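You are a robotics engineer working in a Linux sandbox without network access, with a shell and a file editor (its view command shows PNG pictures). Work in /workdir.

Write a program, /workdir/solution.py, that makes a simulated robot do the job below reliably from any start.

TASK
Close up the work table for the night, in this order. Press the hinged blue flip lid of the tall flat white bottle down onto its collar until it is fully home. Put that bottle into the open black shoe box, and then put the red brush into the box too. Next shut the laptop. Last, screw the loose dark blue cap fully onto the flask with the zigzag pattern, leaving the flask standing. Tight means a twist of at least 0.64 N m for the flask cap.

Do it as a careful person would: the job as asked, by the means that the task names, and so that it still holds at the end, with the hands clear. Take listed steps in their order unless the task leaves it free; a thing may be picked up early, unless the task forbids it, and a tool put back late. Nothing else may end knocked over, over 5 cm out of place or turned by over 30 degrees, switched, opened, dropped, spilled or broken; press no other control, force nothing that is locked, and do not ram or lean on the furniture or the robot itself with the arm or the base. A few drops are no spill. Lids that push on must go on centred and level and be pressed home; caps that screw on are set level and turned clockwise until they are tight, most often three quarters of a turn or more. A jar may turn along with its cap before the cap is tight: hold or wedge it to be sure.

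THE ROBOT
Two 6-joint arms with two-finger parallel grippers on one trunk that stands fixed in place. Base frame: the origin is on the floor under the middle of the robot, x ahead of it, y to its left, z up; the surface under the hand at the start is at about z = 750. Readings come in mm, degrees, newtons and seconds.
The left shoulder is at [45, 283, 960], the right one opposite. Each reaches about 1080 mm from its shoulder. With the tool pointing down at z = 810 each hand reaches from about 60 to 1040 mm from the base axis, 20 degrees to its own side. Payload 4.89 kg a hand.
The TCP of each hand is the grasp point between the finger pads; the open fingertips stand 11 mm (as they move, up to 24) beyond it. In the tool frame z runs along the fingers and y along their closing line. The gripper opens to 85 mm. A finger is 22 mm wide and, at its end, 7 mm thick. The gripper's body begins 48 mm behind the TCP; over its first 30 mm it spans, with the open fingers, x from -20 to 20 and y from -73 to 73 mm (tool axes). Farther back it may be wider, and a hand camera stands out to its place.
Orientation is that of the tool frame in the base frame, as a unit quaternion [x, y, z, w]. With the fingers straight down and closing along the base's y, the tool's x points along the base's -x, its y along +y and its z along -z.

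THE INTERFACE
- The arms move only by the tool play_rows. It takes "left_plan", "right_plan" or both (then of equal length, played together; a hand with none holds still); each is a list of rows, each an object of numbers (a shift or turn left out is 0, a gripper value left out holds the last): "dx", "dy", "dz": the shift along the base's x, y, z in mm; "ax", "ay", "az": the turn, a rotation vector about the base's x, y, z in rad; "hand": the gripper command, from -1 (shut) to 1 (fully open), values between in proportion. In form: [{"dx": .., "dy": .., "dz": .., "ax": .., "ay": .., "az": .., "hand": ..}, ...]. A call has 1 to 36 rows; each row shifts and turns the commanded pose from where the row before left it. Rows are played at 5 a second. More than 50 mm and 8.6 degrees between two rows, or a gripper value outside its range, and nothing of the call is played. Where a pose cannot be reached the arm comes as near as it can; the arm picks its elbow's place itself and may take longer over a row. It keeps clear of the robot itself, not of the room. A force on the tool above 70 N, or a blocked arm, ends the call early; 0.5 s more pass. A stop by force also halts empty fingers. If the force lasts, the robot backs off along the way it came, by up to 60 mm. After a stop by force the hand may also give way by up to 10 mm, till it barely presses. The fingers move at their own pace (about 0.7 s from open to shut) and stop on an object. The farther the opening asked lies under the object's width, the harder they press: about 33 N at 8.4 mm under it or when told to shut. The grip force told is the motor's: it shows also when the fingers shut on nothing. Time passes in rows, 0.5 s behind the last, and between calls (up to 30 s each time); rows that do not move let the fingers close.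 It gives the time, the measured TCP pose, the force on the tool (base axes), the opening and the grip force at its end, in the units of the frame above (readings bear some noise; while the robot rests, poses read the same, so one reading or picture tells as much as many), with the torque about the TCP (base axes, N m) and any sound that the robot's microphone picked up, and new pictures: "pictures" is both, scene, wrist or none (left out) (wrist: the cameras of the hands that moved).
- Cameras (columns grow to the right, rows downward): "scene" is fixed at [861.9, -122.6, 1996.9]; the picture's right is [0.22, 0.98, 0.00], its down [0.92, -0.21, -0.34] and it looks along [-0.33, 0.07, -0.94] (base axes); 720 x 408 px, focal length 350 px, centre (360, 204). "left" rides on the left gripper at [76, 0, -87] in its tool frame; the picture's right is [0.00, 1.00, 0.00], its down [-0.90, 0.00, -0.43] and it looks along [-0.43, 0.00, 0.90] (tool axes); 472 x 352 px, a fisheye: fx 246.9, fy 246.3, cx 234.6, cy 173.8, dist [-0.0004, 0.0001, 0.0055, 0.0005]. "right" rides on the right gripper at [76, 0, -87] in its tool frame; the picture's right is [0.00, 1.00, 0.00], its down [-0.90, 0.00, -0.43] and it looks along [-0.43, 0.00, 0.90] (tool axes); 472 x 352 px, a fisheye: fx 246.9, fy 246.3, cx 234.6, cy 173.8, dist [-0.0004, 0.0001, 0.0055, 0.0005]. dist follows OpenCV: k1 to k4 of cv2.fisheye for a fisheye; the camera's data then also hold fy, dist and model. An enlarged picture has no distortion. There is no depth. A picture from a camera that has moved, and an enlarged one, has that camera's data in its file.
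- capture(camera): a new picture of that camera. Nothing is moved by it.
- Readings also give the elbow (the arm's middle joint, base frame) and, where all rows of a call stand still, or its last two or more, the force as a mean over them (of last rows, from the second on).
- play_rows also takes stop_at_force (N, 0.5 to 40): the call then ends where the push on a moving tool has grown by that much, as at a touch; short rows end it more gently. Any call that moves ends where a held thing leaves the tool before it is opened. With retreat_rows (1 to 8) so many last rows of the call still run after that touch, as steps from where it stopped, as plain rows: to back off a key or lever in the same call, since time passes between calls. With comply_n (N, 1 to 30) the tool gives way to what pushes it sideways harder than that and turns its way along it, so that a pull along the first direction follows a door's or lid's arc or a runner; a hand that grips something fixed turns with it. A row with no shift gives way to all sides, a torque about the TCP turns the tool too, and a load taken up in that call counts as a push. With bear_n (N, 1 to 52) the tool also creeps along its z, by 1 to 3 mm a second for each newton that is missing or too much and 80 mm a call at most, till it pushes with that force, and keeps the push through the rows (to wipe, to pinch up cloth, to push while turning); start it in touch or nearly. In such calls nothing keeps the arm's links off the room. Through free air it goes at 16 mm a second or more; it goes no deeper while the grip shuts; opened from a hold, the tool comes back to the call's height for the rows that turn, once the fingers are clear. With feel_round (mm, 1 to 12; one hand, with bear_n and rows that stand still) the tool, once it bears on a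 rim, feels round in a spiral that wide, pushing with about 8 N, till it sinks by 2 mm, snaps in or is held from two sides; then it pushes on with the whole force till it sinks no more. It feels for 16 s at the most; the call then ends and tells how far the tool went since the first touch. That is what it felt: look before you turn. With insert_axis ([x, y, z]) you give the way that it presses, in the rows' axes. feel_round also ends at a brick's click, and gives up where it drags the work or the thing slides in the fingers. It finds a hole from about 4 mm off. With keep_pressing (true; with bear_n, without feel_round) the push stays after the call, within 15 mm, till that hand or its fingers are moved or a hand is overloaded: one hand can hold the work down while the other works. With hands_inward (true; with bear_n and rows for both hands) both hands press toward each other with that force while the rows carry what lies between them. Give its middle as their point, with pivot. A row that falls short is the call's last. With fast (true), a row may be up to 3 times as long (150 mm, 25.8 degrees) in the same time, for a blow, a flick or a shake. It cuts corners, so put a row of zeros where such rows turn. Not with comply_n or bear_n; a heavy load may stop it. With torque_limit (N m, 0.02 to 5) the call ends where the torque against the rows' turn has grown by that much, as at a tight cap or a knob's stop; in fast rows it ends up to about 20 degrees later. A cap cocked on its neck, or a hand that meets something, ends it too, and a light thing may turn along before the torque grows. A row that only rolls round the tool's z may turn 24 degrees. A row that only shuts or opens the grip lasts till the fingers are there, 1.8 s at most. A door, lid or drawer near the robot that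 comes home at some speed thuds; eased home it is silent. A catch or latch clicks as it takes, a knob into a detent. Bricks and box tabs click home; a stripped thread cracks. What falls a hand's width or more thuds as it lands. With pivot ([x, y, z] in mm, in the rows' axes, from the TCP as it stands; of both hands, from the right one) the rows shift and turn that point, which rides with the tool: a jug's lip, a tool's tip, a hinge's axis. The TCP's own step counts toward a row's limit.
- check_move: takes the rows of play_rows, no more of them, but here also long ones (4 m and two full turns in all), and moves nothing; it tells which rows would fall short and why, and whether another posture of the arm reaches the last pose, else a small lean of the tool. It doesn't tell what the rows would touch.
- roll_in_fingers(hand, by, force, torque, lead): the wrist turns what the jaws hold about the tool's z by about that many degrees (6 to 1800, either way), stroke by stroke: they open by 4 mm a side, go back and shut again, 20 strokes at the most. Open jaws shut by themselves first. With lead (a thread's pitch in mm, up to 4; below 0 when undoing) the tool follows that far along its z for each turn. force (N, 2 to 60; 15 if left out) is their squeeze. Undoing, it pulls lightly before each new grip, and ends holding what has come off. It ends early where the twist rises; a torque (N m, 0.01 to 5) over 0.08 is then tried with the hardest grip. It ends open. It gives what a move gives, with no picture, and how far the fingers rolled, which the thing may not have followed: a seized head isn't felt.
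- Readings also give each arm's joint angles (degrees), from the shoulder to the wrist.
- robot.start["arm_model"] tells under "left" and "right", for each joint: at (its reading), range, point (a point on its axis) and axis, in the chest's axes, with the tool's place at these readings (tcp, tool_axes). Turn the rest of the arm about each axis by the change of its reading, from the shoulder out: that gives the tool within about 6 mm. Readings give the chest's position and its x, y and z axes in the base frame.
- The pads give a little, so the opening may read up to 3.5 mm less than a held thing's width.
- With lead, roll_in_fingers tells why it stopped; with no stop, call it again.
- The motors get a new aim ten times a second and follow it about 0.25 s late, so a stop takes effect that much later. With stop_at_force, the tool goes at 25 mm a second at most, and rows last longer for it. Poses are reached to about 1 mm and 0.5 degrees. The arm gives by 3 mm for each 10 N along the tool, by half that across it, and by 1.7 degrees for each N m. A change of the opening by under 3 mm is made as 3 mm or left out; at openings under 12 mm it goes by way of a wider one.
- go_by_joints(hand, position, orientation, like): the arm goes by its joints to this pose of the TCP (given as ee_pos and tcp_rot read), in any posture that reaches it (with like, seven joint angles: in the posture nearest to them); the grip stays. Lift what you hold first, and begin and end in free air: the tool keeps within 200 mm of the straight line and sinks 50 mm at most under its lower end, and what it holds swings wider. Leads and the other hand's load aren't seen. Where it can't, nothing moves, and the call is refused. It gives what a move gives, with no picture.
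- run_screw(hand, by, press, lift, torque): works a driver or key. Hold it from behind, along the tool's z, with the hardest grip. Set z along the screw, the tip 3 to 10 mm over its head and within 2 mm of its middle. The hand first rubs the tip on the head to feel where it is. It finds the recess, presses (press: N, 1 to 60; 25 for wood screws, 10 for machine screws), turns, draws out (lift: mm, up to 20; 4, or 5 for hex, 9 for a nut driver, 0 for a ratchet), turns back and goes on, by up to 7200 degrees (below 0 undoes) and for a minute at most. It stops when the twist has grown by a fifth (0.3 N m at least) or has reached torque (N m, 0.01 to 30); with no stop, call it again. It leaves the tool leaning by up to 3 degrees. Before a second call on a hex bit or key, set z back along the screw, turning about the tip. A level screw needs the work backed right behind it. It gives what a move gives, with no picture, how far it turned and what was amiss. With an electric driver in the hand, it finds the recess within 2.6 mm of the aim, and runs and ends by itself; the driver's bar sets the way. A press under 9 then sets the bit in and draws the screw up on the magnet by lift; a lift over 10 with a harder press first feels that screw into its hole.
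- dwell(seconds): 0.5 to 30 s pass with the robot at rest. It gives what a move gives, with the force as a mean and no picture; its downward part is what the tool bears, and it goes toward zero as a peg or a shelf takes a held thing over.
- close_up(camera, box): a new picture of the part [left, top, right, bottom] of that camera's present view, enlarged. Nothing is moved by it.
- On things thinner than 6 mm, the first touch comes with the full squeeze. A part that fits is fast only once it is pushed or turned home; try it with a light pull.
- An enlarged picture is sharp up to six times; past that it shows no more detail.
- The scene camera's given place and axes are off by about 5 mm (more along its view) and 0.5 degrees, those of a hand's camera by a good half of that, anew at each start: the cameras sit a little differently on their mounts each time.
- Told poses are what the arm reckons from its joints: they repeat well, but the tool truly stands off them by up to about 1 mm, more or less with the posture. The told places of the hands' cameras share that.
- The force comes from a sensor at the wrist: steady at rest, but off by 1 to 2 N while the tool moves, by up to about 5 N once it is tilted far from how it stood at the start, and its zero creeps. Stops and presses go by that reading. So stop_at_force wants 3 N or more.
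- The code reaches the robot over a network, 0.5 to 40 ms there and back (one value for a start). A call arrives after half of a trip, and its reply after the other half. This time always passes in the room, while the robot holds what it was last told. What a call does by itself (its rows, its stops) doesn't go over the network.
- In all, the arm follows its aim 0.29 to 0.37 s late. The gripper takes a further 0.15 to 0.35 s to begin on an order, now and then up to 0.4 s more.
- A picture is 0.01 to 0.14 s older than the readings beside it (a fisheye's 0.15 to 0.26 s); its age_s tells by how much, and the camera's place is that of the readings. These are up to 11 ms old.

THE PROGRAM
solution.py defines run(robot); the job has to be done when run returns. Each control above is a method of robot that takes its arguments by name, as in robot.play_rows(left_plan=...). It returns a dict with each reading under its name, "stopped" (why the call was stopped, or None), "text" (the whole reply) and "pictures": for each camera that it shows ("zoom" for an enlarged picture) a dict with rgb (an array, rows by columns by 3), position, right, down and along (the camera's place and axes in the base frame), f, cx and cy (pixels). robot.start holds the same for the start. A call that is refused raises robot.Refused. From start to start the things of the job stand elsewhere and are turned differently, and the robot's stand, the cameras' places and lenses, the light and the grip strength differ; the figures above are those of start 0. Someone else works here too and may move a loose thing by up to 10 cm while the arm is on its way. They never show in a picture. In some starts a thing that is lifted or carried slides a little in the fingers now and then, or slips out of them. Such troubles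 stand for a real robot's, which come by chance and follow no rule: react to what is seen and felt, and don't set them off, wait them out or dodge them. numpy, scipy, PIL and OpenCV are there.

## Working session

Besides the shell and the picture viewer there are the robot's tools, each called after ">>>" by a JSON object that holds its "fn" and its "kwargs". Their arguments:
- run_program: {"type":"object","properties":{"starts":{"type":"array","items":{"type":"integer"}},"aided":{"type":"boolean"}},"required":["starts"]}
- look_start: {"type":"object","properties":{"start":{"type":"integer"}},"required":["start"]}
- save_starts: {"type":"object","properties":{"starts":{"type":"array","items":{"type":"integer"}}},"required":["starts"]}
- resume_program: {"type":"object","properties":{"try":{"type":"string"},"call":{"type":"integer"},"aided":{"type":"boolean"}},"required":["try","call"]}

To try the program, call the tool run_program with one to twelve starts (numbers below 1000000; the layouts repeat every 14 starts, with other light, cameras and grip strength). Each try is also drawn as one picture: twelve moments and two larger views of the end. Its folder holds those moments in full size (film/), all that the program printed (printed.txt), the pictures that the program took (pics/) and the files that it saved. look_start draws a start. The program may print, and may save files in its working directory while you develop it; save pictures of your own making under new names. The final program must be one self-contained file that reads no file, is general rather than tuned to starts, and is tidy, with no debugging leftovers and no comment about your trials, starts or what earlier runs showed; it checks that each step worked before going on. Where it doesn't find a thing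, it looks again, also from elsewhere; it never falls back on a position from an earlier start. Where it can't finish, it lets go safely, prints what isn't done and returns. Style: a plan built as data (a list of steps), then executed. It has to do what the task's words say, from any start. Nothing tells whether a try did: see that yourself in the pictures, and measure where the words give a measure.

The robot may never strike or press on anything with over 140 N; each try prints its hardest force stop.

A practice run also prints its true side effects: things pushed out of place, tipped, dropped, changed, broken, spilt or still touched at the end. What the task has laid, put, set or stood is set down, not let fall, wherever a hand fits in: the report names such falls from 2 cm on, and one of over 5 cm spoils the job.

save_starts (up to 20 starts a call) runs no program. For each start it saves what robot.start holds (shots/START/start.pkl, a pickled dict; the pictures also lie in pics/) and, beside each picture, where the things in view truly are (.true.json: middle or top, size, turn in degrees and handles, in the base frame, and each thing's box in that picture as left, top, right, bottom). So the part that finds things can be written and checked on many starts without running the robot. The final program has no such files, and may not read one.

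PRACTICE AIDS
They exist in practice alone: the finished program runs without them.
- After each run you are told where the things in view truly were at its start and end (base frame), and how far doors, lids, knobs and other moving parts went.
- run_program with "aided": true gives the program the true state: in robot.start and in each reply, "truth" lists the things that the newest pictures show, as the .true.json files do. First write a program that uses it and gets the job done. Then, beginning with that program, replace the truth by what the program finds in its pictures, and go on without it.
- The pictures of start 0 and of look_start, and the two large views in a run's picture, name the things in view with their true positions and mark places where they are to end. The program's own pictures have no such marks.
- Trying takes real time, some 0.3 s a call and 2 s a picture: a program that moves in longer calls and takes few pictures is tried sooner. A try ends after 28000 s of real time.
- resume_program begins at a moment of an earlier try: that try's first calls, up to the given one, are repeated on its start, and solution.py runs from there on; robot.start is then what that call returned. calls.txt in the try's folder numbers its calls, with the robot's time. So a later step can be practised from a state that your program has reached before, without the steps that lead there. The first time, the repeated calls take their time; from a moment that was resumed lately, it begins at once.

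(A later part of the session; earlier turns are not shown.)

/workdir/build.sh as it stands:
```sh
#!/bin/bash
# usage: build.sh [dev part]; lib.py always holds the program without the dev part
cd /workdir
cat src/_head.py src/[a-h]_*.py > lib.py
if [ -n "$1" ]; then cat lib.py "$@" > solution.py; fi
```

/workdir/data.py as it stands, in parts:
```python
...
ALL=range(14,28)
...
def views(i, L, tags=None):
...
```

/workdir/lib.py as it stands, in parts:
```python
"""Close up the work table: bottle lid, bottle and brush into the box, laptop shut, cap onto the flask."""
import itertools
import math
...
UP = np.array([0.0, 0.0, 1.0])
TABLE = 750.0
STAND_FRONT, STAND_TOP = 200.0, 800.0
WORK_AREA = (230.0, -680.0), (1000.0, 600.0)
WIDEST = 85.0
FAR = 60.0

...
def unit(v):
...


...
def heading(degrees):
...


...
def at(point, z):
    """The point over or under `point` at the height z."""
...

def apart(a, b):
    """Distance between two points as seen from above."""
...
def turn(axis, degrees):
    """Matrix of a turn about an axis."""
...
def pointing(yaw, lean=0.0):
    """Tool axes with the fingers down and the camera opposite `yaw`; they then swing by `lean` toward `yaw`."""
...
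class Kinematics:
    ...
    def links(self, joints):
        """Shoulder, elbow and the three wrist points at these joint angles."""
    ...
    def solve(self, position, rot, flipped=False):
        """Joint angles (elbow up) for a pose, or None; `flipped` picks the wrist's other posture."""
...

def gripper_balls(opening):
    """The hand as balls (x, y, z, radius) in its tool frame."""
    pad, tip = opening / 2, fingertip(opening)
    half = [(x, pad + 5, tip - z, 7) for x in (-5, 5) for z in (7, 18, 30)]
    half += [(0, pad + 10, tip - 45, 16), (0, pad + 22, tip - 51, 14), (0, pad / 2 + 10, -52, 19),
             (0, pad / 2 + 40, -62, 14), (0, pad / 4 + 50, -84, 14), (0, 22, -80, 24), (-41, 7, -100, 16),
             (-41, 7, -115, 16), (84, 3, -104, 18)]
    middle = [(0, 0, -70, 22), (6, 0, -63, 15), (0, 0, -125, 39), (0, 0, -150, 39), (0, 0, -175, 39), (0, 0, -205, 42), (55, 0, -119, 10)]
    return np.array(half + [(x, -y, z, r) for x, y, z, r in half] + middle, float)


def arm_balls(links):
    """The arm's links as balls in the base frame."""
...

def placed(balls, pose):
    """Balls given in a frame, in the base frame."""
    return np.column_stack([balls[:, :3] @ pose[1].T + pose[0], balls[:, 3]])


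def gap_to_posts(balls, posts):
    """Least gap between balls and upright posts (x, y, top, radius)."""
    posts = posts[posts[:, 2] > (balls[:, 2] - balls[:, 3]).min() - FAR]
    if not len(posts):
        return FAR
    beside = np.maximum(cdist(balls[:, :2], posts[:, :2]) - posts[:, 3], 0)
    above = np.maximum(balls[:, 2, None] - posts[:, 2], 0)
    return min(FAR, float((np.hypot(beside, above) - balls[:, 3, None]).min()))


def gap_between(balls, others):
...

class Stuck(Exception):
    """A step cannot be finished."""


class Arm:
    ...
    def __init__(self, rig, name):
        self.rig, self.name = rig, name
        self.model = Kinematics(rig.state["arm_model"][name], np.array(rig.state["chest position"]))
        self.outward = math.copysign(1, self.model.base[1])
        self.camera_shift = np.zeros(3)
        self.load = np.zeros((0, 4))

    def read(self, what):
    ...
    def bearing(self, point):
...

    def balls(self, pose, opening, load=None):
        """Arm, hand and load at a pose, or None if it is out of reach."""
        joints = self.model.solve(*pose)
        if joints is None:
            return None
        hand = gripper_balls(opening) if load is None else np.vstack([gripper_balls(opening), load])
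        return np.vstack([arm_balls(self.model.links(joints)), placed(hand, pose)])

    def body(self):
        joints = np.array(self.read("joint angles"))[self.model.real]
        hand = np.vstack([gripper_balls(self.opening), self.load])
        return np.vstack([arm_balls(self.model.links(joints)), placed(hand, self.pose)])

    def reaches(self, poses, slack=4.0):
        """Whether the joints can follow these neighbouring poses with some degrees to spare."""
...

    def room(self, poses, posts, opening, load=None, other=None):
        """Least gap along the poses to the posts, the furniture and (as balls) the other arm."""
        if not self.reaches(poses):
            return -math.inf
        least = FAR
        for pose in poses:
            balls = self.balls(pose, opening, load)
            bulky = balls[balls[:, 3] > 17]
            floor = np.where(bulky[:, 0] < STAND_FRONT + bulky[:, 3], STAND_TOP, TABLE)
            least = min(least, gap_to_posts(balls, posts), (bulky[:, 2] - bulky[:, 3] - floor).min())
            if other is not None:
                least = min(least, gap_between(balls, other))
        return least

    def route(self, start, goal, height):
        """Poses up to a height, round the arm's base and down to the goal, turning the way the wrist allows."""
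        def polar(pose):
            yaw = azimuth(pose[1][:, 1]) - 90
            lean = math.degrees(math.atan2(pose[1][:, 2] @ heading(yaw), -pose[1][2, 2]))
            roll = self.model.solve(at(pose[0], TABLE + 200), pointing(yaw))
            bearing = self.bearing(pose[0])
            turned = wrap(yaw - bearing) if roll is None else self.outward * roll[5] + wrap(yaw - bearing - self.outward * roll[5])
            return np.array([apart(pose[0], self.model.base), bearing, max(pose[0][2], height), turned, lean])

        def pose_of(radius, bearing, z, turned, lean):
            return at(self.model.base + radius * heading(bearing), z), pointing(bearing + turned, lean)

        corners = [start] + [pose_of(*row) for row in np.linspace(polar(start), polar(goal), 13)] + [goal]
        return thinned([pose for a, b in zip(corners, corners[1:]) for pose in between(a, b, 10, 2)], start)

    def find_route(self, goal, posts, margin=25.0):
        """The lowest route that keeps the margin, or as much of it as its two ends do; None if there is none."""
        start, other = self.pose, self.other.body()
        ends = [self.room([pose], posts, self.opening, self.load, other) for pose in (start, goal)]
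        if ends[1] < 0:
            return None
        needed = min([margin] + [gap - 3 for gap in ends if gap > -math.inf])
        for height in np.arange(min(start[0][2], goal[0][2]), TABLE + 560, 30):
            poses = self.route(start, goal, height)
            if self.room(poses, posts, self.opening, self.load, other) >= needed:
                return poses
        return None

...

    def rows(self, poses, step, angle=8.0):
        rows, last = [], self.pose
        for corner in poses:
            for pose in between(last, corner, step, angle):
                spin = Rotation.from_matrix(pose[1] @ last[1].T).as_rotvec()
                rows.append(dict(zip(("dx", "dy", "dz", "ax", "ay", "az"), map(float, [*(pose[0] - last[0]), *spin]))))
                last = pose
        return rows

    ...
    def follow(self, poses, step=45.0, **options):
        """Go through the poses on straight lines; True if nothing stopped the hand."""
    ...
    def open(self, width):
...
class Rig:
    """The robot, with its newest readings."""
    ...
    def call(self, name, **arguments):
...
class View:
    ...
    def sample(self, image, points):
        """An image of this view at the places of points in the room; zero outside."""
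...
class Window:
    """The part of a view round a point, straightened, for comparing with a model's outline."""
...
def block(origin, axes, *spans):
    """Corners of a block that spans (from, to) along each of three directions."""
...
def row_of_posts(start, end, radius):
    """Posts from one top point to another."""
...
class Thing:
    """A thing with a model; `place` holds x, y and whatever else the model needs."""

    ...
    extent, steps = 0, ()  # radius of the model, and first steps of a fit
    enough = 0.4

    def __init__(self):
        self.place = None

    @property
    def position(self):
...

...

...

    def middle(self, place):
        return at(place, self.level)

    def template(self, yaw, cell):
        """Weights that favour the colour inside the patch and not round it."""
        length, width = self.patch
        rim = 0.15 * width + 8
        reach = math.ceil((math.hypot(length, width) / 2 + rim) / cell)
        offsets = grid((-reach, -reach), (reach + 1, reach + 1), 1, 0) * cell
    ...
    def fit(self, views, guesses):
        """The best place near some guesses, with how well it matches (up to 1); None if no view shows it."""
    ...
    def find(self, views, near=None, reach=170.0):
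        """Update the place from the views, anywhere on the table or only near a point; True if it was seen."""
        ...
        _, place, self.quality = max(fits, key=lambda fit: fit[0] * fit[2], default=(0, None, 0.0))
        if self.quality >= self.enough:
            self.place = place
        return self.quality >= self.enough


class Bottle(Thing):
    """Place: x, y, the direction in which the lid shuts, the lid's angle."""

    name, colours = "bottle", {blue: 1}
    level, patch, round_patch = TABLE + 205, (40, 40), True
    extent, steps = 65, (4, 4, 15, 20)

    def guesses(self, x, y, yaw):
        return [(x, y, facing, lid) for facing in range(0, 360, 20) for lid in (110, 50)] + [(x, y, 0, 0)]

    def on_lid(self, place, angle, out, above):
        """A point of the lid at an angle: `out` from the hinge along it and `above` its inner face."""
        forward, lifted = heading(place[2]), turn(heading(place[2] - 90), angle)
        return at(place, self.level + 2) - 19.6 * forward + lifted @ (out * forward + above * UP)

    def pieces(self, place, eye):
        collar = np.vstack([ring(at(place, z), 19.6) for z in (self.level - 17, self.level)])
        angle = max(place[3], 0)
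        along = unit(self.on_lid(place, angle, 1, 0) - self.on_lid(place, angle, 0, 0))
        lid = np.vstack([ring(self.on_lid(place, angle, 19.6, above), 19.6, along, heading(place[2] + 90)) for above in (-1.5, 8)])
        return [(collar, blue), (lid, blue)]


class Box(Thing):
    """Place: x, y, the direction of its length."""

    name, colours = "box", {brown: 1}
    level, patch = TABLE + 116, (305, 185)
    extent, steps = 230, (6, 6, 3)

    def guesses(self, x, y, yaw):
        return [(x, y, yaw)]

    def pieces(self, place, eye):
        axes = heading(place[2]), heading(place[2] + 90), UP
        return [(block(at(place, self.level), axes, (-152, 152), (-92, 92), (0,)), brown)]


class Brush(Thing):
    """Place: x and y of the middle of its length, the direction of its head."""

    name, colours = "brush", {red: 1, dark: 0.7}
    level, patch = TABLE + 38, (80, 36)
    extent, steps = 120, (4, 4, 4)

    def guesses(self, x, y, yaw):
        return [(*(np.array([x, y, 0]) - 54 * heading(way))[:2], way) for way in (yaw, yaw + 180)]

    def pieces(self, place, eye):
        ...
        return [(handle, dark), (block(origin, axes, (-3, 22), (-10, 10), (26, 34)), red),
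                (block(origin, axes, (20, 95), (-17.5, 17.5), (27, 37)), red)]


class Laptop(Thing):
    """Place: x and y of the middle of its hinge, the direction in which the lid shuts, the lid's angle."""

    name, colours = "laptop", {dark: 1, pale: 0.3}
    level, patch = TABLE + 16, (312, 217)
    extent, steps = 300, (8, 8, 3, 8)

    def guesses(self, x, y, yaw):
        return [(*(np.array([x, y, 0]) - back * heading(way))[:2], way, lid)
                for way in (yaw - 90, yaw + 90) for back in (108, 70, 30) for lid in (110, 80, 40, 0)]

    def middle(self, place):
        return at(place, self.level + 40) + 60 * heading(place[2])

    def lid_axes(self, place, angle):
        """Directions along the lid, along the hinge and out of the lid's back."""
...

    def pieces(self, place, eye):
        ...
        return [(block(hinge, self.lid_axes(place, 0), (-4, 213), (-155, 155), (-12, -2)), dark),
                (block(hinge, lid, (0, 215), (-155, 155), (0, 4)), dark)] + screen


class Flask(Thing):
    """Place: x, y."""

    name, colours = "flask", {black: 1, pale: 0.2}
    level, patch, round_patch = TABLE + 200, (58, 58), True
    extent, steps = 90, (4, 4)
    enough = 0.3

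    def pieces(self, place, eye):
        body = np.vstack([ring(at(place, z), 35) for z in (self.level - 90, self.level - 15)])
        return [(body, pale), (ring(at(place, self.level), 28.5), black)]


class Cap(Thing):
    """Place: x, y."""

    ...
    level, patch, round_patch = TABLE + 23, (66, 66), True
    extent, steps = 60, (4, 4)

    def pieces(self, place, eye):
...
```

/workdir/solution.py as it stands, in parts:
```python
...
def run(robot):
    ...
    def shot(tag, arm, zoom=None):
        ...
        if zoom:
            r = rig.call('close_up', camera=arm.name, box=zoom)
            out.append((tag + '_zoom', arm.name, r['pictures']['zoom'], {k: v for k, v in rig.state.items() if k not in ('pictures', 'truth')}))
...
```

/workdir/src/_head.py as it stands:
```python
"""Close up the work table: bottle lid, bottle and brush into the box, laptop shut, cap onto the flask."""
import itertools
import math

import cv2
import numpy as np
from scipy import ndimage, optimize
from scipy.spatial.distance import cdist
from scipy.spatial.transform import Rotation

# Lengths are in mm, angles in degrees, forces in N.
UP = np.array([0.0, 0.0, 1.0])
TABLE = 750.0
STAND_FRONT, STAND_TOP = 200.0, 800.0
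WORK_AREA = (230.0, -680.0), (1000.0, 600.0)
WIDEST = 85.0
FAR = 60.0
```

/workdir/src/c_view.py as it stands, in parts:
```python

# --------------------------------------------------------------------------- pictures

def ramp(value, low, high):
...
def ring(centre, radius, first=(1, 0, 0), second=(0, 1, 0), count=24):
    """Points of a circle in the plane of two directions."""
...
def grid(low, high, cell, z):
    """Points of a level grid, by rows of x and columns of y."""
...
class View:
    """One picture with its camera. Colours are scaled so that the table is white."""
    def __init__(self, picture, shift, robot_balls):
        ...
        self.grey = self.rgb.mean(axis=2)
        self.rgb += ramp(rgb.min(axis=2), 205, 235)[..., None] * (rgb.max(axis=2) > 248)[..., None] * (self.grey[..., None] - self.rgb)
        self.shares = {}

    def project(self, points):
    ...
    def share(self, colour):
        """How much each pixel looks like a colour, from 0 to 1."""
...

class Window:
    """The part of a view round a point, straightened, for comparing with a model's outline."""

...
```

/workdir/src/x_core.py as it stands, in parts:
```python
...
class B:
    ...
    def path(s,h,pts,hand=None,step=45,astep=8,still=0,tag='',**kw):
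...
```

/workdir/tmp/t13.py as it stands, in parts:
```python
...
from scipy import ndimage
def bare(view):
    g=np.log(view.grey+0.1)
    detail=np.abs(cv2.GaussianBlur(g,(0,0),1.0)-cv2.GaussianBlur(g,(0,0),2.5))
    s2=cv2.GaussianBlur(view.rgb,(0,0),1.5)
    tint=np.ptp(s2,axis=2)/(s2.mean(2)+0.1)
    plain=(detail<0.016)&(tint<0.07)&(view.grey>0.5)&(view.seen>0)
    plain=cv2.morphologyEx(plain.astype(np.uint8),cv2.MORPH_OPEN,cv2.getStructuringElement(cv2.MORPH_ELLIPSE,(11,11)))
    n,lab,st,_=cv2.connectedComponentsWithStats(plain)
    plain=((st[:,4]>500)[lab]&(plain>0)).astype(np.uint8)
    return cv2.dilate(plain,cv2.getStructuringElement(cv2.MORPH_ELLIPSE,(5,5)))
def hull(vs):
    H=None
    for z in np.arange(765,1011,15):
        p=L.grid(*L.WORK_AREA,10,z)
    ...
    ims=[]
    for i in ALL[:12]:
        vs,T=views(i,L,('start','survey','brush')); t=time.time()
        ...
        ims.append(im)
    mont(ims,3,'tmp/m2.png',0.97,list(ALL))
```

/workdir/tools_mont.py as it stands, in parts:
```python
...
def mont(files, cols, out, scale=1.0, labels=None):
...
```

View /workdir/tmp/m2.png

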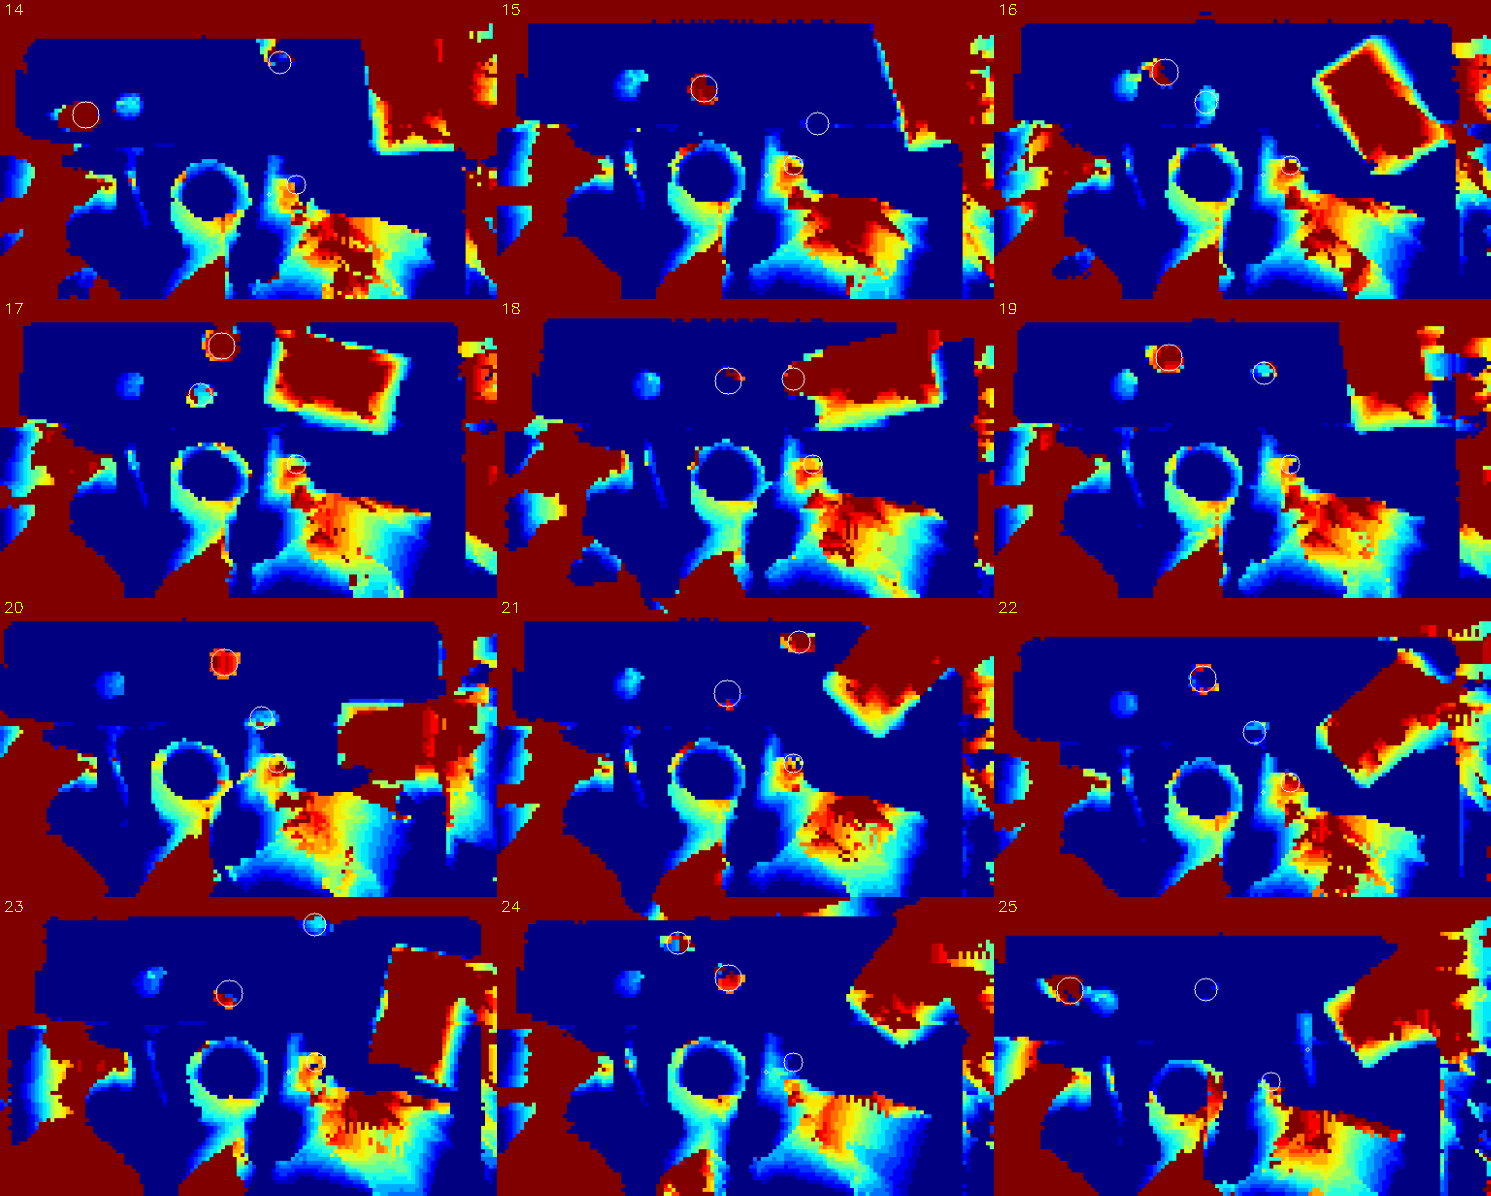

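```bash
cd /workdir; cat > tmp/t14.py <<'EOF'
import sys,time; sys.path.insert(0,'/workdir')
from data import *; from tools_mont import mont
import lib as L, cv2
ims=[]
for i in (14,24,25,26):
    vs,T=views(i,L,('start','survey','brush'))
    c=L.at(T['pump collar']['centre'],840); row=[]
    vs=[v for v in vs if v.sample(v.seen,c[None])[0]>.5]
    for v in vs[1:3]+vs[-8:]:
        w=L.Window(v,c,130,150); rgb=v.sample(cv2.GaussianBlur(v.rgb,(0,0),1.2),w.points)
        t=(rgb[...,2]-rgb[...,1])/(rgb.mean(2)+.1)
        row.append(np.vstack([np.clip(v.sample(v.rgb,w.points)*190,0,255).astype(np.uint8)[...,::-1],cv2.applyColorMap(np.clip(128+t*2000,0,255).astype(np.uint8),cv2.COLORMAP_JET)]))
    ims+=row
mont(ims,10,'tmp/m.png',1)
EOF
python3 tmp/t14.py
```

```text
(no output)
```

View /workdir/tmp/m.png

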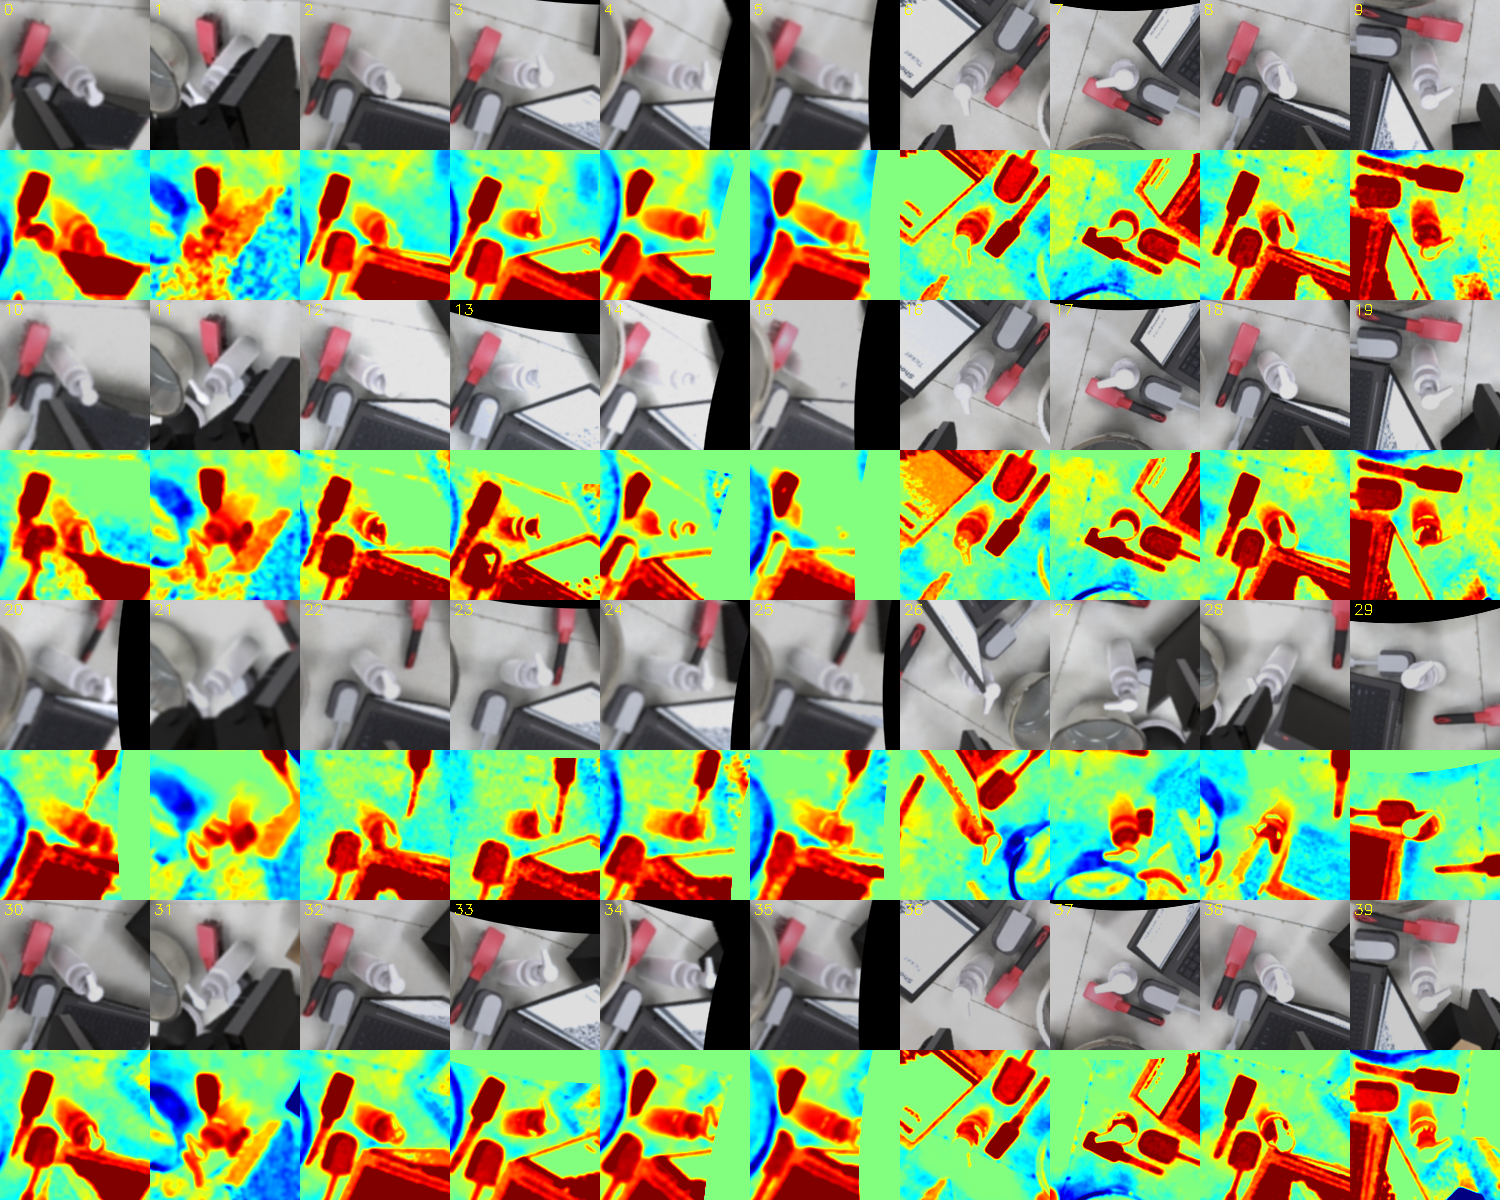

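```bash
cd /workdir; python3 - <<'EOF'
s=open('src/c_view.py').read()
s=s.replace('''        self.rgb += ramp(rgb.min(axis=2), 205, 235)[..., None] * (rgb.max(axis=2) > 248)[..., None] * (self.grey[..., None] - self.rgb)
''','''        self.glare = (rgb.min(axis=2) > 215) & (rgb.max(axis=2) > 248)
        self.rgb[self.glare] = self.grey[self.glare, None]
''')
s=s.replace('''class Window:''','''def bare(view):
    """Wide, even stretches of the table's own colour; glare counts for little."""
    level = np.log(view.grey + 0.1)
    detail = np.abs(cv2.GaussianBlur(level, (0, 0), 1.0) - cv2.GaussianBlur(level, (0, 0), 2.5))
    r, g, b = np.moveaxis(cv2.GaussianBlur(view.rgb, (0, 0), 1.5) / (view.grey[..., None] + 0.1), 2, 0)
    plain = (detail < 0.016) & (b - g < 0.018) & (np.maximum(r, g) - b < 0.07) & (view.grey > 0.5) & (view.seen > 0)
    plain = cv2.morphologyEx(plain.astype(np.uint8), cv2.MORPH_OPEN, cv2.getStructuringElement(cv2.MORPH_ELLIPSE, (11, 11)))
    _, labels, sizes, _ = cv2.connectedComponentsWithStats(plain)
    wide = plain * (sizes[:, cv2.CC_STAT_AREA] > 500)[labels]
    return cv2.dilate(wide, np.ones((3, 3), np.uint8)) * np.where(view.glare, 0.3, 1.0)


class Window:''')
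open('src/c_view.py','w').write(s)
s=open('tmp/t13.py').read()
s=s[:s.index('def bare')]+'bare=L.bare\n'+s[s.index('def hull'):]
s=s.replace("ALL[:12]","ALL[2:]").replace("list(ALL))","list(ALL)[2:])")
open('tmp/t13.py','w').write(s)
EOF
./build.sh; python3 tmp/t13.py | tail -1
```

```text
0.24915552139282227
```

View /workdir/tmp/m2.png

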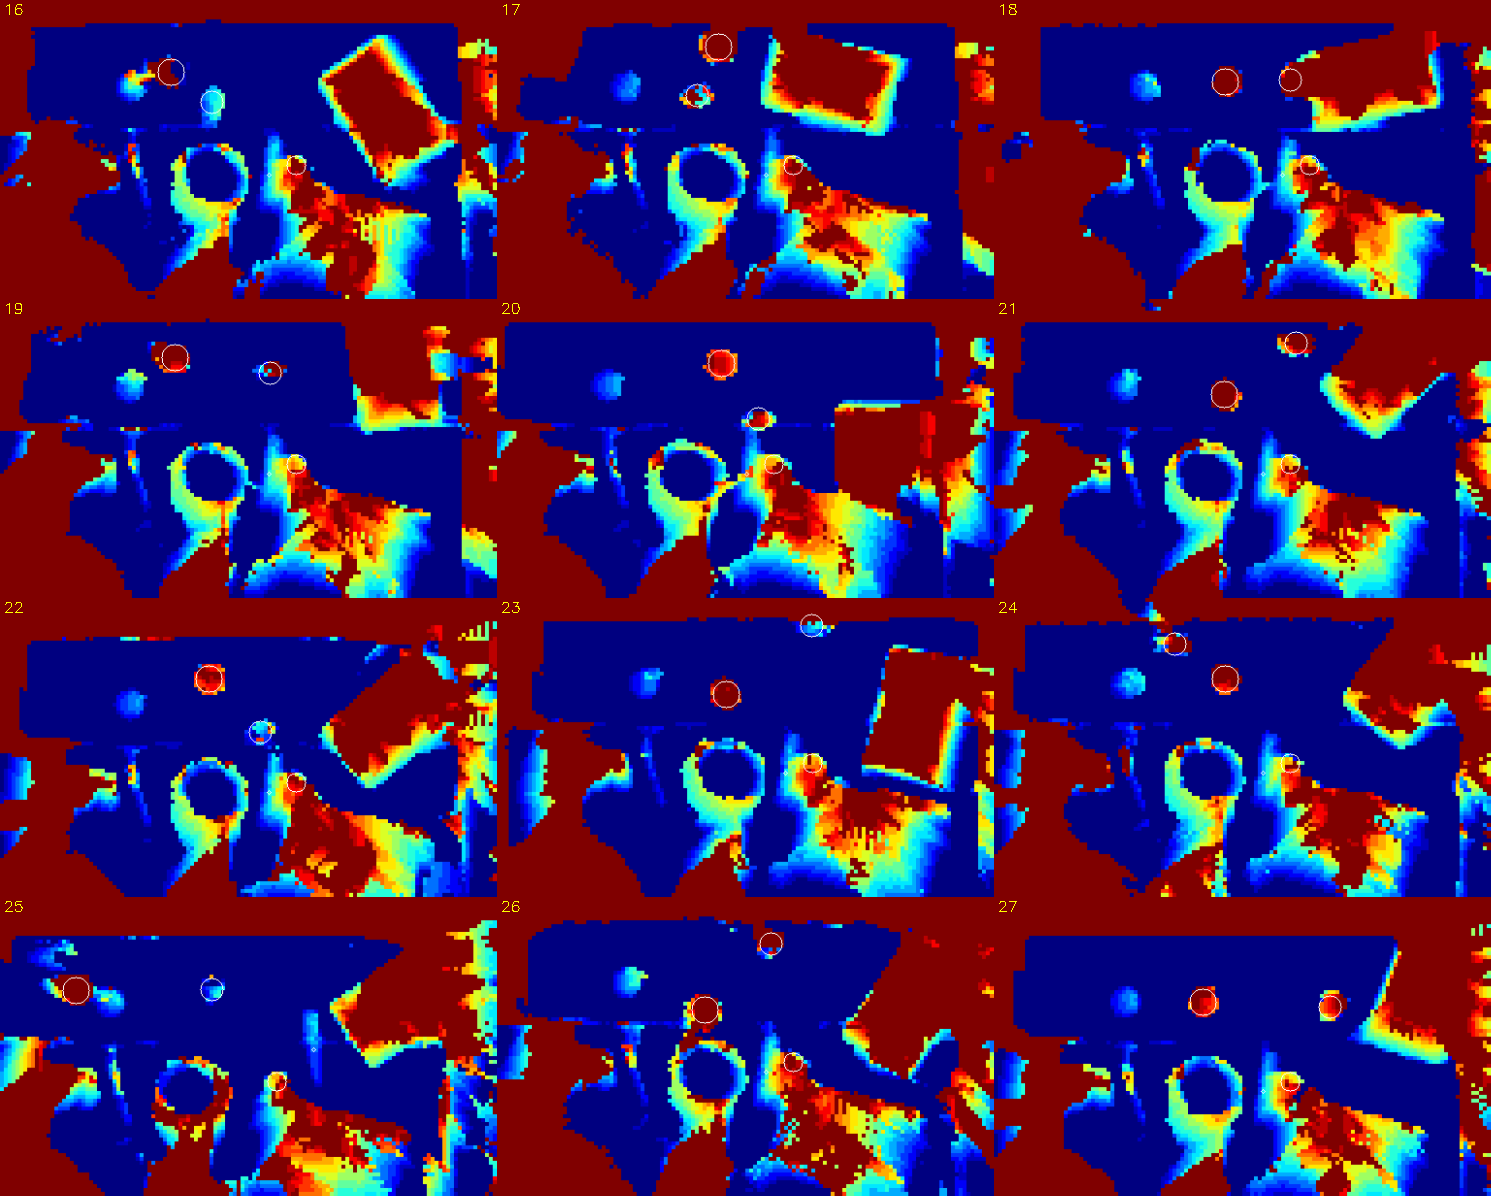

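```bash
cd /workdir
python3 - <<'EOF'
s=open('src/b_robot.py').read()
a=s.index('    def room(self, poses, posts'); b=s.index('    def route(self')
s=s[:a]+'''    def room(self, poses, obstacles, opening, load=None, other=None):
        """Least gaps along the poses: to known things, furniture and the other arm's balls; to the clutter."""
        if not self.reaches(poses):
            return np.full(2, -math.inf)
        least = np.full(2, FAR)
        for pose in poses:
            balls = self.balls(pose, opening)
            bulky = balls[balls[:, 3] > 17]
            floor = np.where(bulky[:, 0] < STAND_FRONT + bulky[:, 3], STAND_TOP, TABLE)
            balls = balls if load is None else np.vstack([balls, placed(load, pose)])
            least = np.minimum(least, [gap_to_posts(balls, posts) for posts in obstacles])
            least[0] = min(least[0], (bulky[:, 2] - bulky[:, 3] - floor).min(), FAR if other is None else gap_between(balls, other))
        return least

'''+s[b:]
a=s.index('    def balls(self, pose'); b=s.index('    def body(self)')
s=s[:a]+'''    def balls(self, pose, opening):
        """Arm and hand at a pose that is within reach."""
        return np.vstack([arm_balls(self.model.links(self.model.solve(*pose))), placed(gripper_balls(opening), pose)])

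'''+s[b:]
a=s.index('    def find_route(self'); b=s.index('    def rows(self')
s=s[:a]+'''    def find_route(self, goal, obstacles):
        """The lowest route that keeps the margin, or as much of it as its two ends do; None if there is none."""
        start, other = self.pose, self.other.body()
        first, last = (self.room([pose], obstacles, self.opening, self.load, other) for pose in (start, goal))
        if last[0] < 0:
            return None
        needed = np.minimum(MARGIN, (np.minimum(first, last) if first[0] > -math.inf else last) - 3)
        for height in np.arange(min(start[0][2], goal[0][2]), TABLE + 560, 30):
            poses = self.route(start, goal, height)
            if (self.room(poses, obstacles, self.opening, self.load, other) >= needed).all():
                return poses
        return None

    def parking(self):
        place = at(self.model.base + 370 * heading(48 * self.outward), TABLE + 440)
        return place, pointing(20 * self.outward)

'''+s[b:]
s=s.replace('''class Stuck(Exception):
    """A step cannot be finished."""
''','''class Failed(Exception):
    """An attempt at a step did not work."""
''')
s=s.replace('''    posts = posts[posts[:, 2] > (balls[:, 2] - balls[:, 3]).min() - FAR]
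    if not len(posts):
        return FAR
''','''    balls = balls[balls[:, 2] - balls[:, 3] < posts[:, 2].max(initial=0) + FAR]
    if len(balls):
        low, high = (balls[:, :3] - balls[:, 3:]).min(axis=0) - FAR, (balls[:, :2] + balls[:, 3:]).max(axis=0) + FAR
        posts = posts[(posts[:, :3] + posts[:, 3:] > low).all(axis=1) & (posts[:, :2] - posts[:, 3:] < high).all(axis=1)]
    if not len(balls) or not len(posts):
        return FAR
''')
s=s.replace('''        self.camera_shift = np.zeros(3)
        self.load = np.zeros((0, 4))
''','''        self.camera = self.pose[1].T @ (rig.state["pictures"][name]["position"] - self.pose[0])
        self.camera_shift = np.zeros(3)  # measured error of the camera's told place, in tool axes
        self.held, self.load = None, np.zeros((0, 4))
''')
s=s.replace('''def placed(balls, pose):''','''def composed(frame, pose):
    """A pose given in a frame, in the base frame."""
    return frame[0] + frame[1] @ pose[0], frame[1] @ pose[1]


def inverse(pose):
    return -pose[1].T @ pose[0], pose[1].T


def raised(pose, height):
    return pose[0] + height * UP, pose[1]


def backed(pose, distance):
    """The pose drawn back along the fingers."""
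    return pose[0] - distance * pose[1][:, 2], pose[1]


def placed(balls, pose):''')
s=s.replace('''def gripper_balls(opening):
    """The hand as balls (x, y, z, radius) in its tool frame."""''','''@functools.lru_cache(maxsize=64)
def gripper_balls(opening):
    """The hand as balls (x, y, z, radius) in its tool frame."""''')
open('src/b_robot.py','w').write(s)

s=open('src/_head.py').read()
s=s.replace("import itertools","import functools\nimport itertools").replace("FAR = 60.0","MARGIN, FAR = 25.0, 45.0")
open('src/_head.py','w').write(s)

s=open('src/d_things.py').read()
s=s.replace('''    enough = 0.4

    def __init__(self):
        self.place = None
''','''    enough = 0.4
    distance = 0  # from which it is best looked at

    def __init__(self):
        self.place = None
''')
s=s.replace('''    def middle(self, place):
        return at(place, self.level)

    def template''','''    def middle(self, place):
        return at(place, self.level)

    def posts(self):
        """The thing as an obstacle."""
        raise NotImplementedError

    def template''')
s=s.replace('''        if self.quality >= self.enough:
            self.place = place
        return self.quality >= self.enough
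''','''        if self.quality >= self.enough:
            self.move_to(place)
        return self.quality >= self.enough

    def move_to(self, place):
        self.place = np.array(place, float)

    def still_there(self, view, tolerance=11.0):
        place, self.quality = self.fit([view], [self.place])
        return self.quality >= 0.5 * self.enough and apart(place, self.place) < tolerance


class Portable(Thing):
    """A thing that a hand carries. Its frame stands on the table, turned with it."""

    opening, widths = WIDEST, (0, 0)  # of the jaws before the grip, and least and most in it
    standoff = 80

    def frame(self, place=None):
        place = self.place if place is None else place
        return at(place, TABLE), turn(UP, place[2] if len(place) > 2 else 0)

    def grasps(self):
        """Poses of the hand in the thing's frame, each with a bonus."""
        raise NotImplementedError

    def balls(self):
        """The thing's bulk in its frame."""
        raise NotImplementedError

    def posts(self):
        balls = placed(self.balls(), self.frame())
        return balls + np.outer(balls[:, 3], [0, 0, 1, 0])
''')
s=s.replace("class Bottle(Thing)","class Bottle(Portable)").replace("class Brush(Thing)","class Brush(Portable)").replace("class Cap(Thing)","class Cap(Portable)")
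s=s.replace('''    extent, steps = 65, (4, 4, 15, 20)
''','''    extent, steps, distance = 65, (4, 4, 15, 20), 200
    opening, widths = 80, (36, 60)
''')
s=s.replace('''        return [(collar, blue), (lid, blue)]
''','''        return [(collar, blue), (lid, blue)]

    def move_to(self, place):
        shut = place[3] < 25 and self.place is not None  # a shut lid does not show which way the bottle faces
        super().move_to([*place[:2], self.place[2], place[3]] if shut else place)

    def grasps(self):
        return [(0, (180 * UP, pointing(yaw))) for yaw in (90, -90)]

    def balls(self):
        body = [(0, y, z, 23) for y in (-18, 0, 18) for z in (15, 55, 95, 135)]
        lid = self.on_lid(np.zeros(3), max(self.place[3], 0), 20, -10) - TABLE * UP
        return np.array(body + [(0, 0, 165, 25), (0, 0, 198, 21), (*lid, 24)])

    def berths(self, box):
        """Places in the box: across either end."""
        return [(*(box.position + along * heading(box.place[2]))[:2], box.place[2] + way) for along in (-112, 112) for way in (0, 180)]
''')
s=s.replace('''    extent, steps = 230, (6, 6, 3)
''','''    extent, steps, distance = 230, (6, 6, 3), 380
''')
s=s.replace('''(-152, 152), (-92, 92), (0,)), brown)]
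''','''(-152, 152), (-92, 92), (0,)), brown)]

    def posts(self):
        axes = heading(self.place[2]), heading(self.place[2] + 90), UP
        corners = block(self.position, axes, (-157, 157), (-97, 97), (0,))[[0, 1, 3, 2, 0]]
        return np.vstack([row_of_posts(a, b, 5) for a, b in zip(corners, corners[1:])])

    def beyond(self, points):
        """How far points lie outside the box's walls, seen from above."""
        offsets = np.abs((points[..., :2] - self.place[:2]) @ turn(UP, self.place[2])[:2, :2])
        return (offsets - np.array(self.patch) / 2).max(axis=-1)
''')
s=s.replace('''    extent, steps = 120, (4, 4, 4)
''','''    extent, steps, distance = 120, (4, 4, 4), 340
    opening, widths, standoff = 58, (30, 44), 100
''')
s=s.replace('''(20, 95), (-17.5, 17.5), (27, 37)), red)]
''','''(20, 95), (-17.5, 17.5), (27, 37)), red)]

    def grasps(self):
        found = []
        for along, lean, yaw in itertools.product((45, 62, 78), (0, 22, 32), (0, 180)):
            bonus = -0.1 * lean - 0.08 * (along - 45)
            found.append((bonus, (np.array([along, 0, 36.0]), turn([0, 1, 0], lean) @ pointing(yaw))))
        return found

    def balls(self):
        head = [(x, 0, 21, 19) for x in (35, 56, 77)]
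        return np.array(head + [(x, 0, 30 + 0.22 * x, 11) for x in range(-86, 20, 20)], float)

    def berths(self, box):
        """Places in the box: along its length."""
        return [(*(box.position + along * heading(box.place[2]))[:2], box.place[2] + way)
                for along in (-45, -30, -15, 15, 30, 45) for way in (0, 180)]
''')
s=s.replace('''    extent, steps = 300, (8, 8, 3, 8)
''','''    extent, steps, distance = 300, (8, 8, 3, 8), 450
''')
s=s.replace('''(0, 4)), dark)] + screen
''','''(0, 4)), dark)] + screen

    def posts(self):
        rows = []
        for angle, out in itertools.product((0, self.place[3]), range(10, 215, 28)):
            along, across, _ = self.lid_axes(self.place, max(angle, 0))
            rows.append(row_of_posts(*(self.position + 10 * UP + out * along + side * across for side in (-148, 148)), 14))
        return np.vstack(rows)
''')
s=s.replace('''    extent, steps = 90, (4, 4)
    enough = 0.3
''','''    extent, steps, distance = 90, (4, 4), 260
    enough = 0.3
''')
s=s.replace('''(ring(at(place, self.level), 28.5), black)]
''','''(ring(at(place, self.level), 28.5), black)]

    def posts(self):
        return np.array([[*self.position, 38]])
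''')
s=s.replace('''    extent, steps = 60, (4, 4)
''','''    extent, steps, distance = 60, (4, 4), 260
    opening, widths = WIDEST, (60, 70)
''')
s+='''
    def grasps(self):
        return [(0, (23 * UP, pointing(yaw))) for yaw in range(0, 360, 20)]

    def balls(self):
        return np.column_stack([ring(11.5 * UP, 22, count=8), np.full(8, 12)])
'''
open('src/d_things.py','w').write(s)
EOF
cat > src/e_bench.py <<'EOF'


# --------------------------------------------------------------------------- looking and moving about

class Bench:
    """What is known of the table, with the looks that keep it up to date and the moves that rely on it."""

    SURVEY = [(400, 400), (400, 130), (640, 130), (770, 130), (640, 400)]  # for the left hand; mirrored for the right

    def __init__(self, robot):
        self.rig = Rig(robot)
        self.arms = self.rig.arms
        self.things = [Bottle(), Box(), Brush(), Laptop(), Flask(), Cap()]
        self.bottle, self.box, self.brush, self.laptop, self.flask, self.cap = self.things
        unknown = grid((400, WORK_AREA[0][1]), WORK_AREA[1], 80, TABLE + 260).reshape(-1, 3)
        self.clutter = np.column_stack([unknown, np.full(len(unknown), 60)])

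    def obstacles(self, *without):
        """Posts of the known things that stand on the table, and posts of the clutter."""
        skipped = [*without, *(arm.held for arm in self.arms)]
        known = [thing.posts() for thing in self.things if thing.place is not None and thing not in skipped]
        return np.vstack([np.zeros((0, 4)), *known]), self.clutter

    def go(self, arm, goal, step=40.0):
        """Take a hand to a pose through free air; the other arm steps aside unless it holds something."""
        if arm.other.held is None:
            self.park(arm.other)
        self.travel(arm, goal, step)

    def travel(self, arm, goal, step=40.0):
        poses = arm.find_route(goal, self.obstacles())
        if poses is None:
            raise Failed(f"the {arm.name} arm has no free way")
        if not arm.follow(poses, step):
            raise Failed(f"the {arm.name} arm was stopped on its way: {self.rig.state['stopped']}")

    def park(self, arm):
        if np.linalg.norm(arm.pose[0] - arm.parking()[0]) > 20:
            self.travel(arm, arm.parking())

    def picture(self, arm):
        self.rig.call("dwell", seconds=0.5)
        picture = self.rig.call("capture", camera=arm.name)["pictures"][arm.name]
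        return View(picture, arm.pose[1] @ arm.camera_shift, np.vstack([each.body() for each in self.arms]))

    def close_up(self, arm, view, point, radius):
        """An enlarged, unmasked picture of what lies round a point of the hand's present view."""
        half = view.focal[0] * radius / np.linalg.norm(point - view.origin)
        middle = np.clip(view.project(point), half, np.array(view.seen.shape[::-1]) - half)
        box = [int(edge) for edge in (*(middle - half), *(middle + half))]
        picture = self.rig.call("close_up", camera=arm.name, box=box)["pictures"]["zoom"]
        return View(picture, arm.pose[1] @ arm.camera_shift, [])

    def survey(self, things, shift=0):
        """Look over the whole table with both hands; find the things and map the clutter. Returns those not seen."""
        views = []
        for arm in sorted(self.arms, key=lambda arm: np.linalg.norm(arm.pose[0] - arm.parking()[0]), reverse=True):
            if arm.held is None:
                for x, y in self.SURVEY:
                    pose = np.array([x - shift, (y - shift) * arm.outward, TABLE + 410]), pointing(-shift * arm.outward / 2)
                    if arm.reaches([pose]):
                        self.go(arm, pose)
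                        arm.open(WIDEST)
                        views.append(self.picture(arm))
        missing = [thing for thing in things if not thing.find(views)]
        self.map_clutter(views)
        return missing

    def map_clutter(self, views):
        """Whatever no two views see bare table behind is clutter, apart from the known things."""
        self.overview = views
        tops = np.full(grid(*WORK_AREA, 10, TABLE).shape[:2], TABLE)
        for z in np.arange(TABLE + 15, TABLE + 190, 15):
            points = grid(*WORK_AREA, 10, z)
            free = sum(view.sample(view.share(bare), points) for view in views)
            tops[(free < 1.5) & (tops > z - 46)] = z
        table = np.zeros(tops.shape, np.uint8)
        cv2.fillConvexPoly(table, cv2.convexHull(cv2.findNonZero(ndimage.binary_opening(tops == TABLE, iterations=4).astype(np.uint8))), 1)
        self.table = cv2.distanceTransform(np.pad(table, 1), cv2.DIST_L2, 3)[1:-1, 1:-1] * 10
        cells = (tops > TABLE + 15) & (self.table > 25)
        posts = np.column_stack([points[cells][:, :2], tops[cells], np.where(tops[cells] > TABLE + 140, 14, 6)])
        known = self.obstacles()[0]
        if len(known):
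            reach = known[:, 3] + np.where(known[:, 2] > TABLE + 60, 30, 14)
            posts = posts[(cdist(posts[:, :2], known[:, :2]) > reach).all(axis=1)]
        self.clutter = posts if self.box.place is None else posts[self.box.beyond(posts) > 50]

    def viewpoints(self, arm, thing):
        """Up to three poses, turned well apart, from which a hand's camera sees the thing freely."""
        middle, poses = thing.middle(thing.place), []
        obstacles, screens = self.obstacles(), self.obstacles(thing)[0]
        other = None if arm.other.held is None else arm.other.body()
        for turned in range(-120, 121, 30):
            for lean, farther in ((0, 0), (0, 80), (-12, 80), (20, 0), (20, 80), (35, 80)):
                rot = pointing(arm.bearing(middle) + turned, lean)
                eye = middle - (thing.distance + farther) * rot @ unit([-0.25, 0, 1])
                sight = np.column_stack([np.linspace(eye, middle + 30 * unit(eye - middle), 16), np.full(16, 12)])
                pose = eye - rot @ arm.camera, rot
                if arm.room([pose], obstacles, WIDEST, other=other).min() >= MARGIN and gap_to_posts(sight, screens) > 0:
                    poses.append(pose)
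                    break
        poses = [poses[k] for k in sorted({0, len(poses) // 2, len(poses) - 1})] if poses else []
        return poses[::-1] if poses and np.trace(poses[-1][1].T @ arm.pose[1]) > np.trace(poses[0][1].T @ arm.pose[1]) else poses

    def look_at(self, thing, arm=None):
        """Find the thing anew from close by; if it is not there, look over the table for it."""
        for attempt in range(5):
            idle = [each for each in self.arms if each.held is None]
            eyes = arm or min(idle, key=lambda each: apart(each.model.base, thing.place))
            views, was = [], thing.position
            for pose in self.viewpoints(eyes, thing):
                self.go(eyes, pose)
                eyes.open(WIDEST)
                views.append(self.picture(eyes))
            found = bool(views) and thing.find(views, was)
            if found and apart(was, thing.place) < 40 and any(thing.still_there(view) for view in views[-1:]):
                return views
            if not found and attempt:
                self.survey([thing], 25 * (attempt - 1))
        raise Failed(f"the {thing.name} cannot be seen clearly")

    def confirm(self, arm, thing, tolerance=11.0):
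        """Make sure, just before a touch, that the thing is where it was seen."""
        view = self.picture(arm)
        if not thing.still_there(view, tolerance):
            thing.find([view], thing.position)
            raise Failed(f"the {thing.name} is no longer where it was")
        return view

    def rating(self, arm, poses, opening, *without, load=None, other=None):
        """How much room a hand has in these poses; minus infinity if it would touch something known."""
        known, clutter = arm.room(poses, self.obstacles(*without), opening, load, other)
        if known < 3:
            return -math.inf
        slack = min(arm.model.slack(arm.model.solve(*pose)) for pose in poses)
        return min(known, MARGIN) + min(clutter, MARGIN) + 0.1 * min(known, clutter) + 0.2 * min(slack, 30)


def best(choices, what):
    """The choice with the highest rating, of (rating, ...) tuples."""
    choice = max(choices, key=lambda each: each[0], default=(-math.inf,))
    if choice[0] == -math.inf:
        raise Failed(f"there is no room to {what}")
    return choice[1:]
EOF
./build.sh; python3 -c "import lib"
```

```text
(no output)
```

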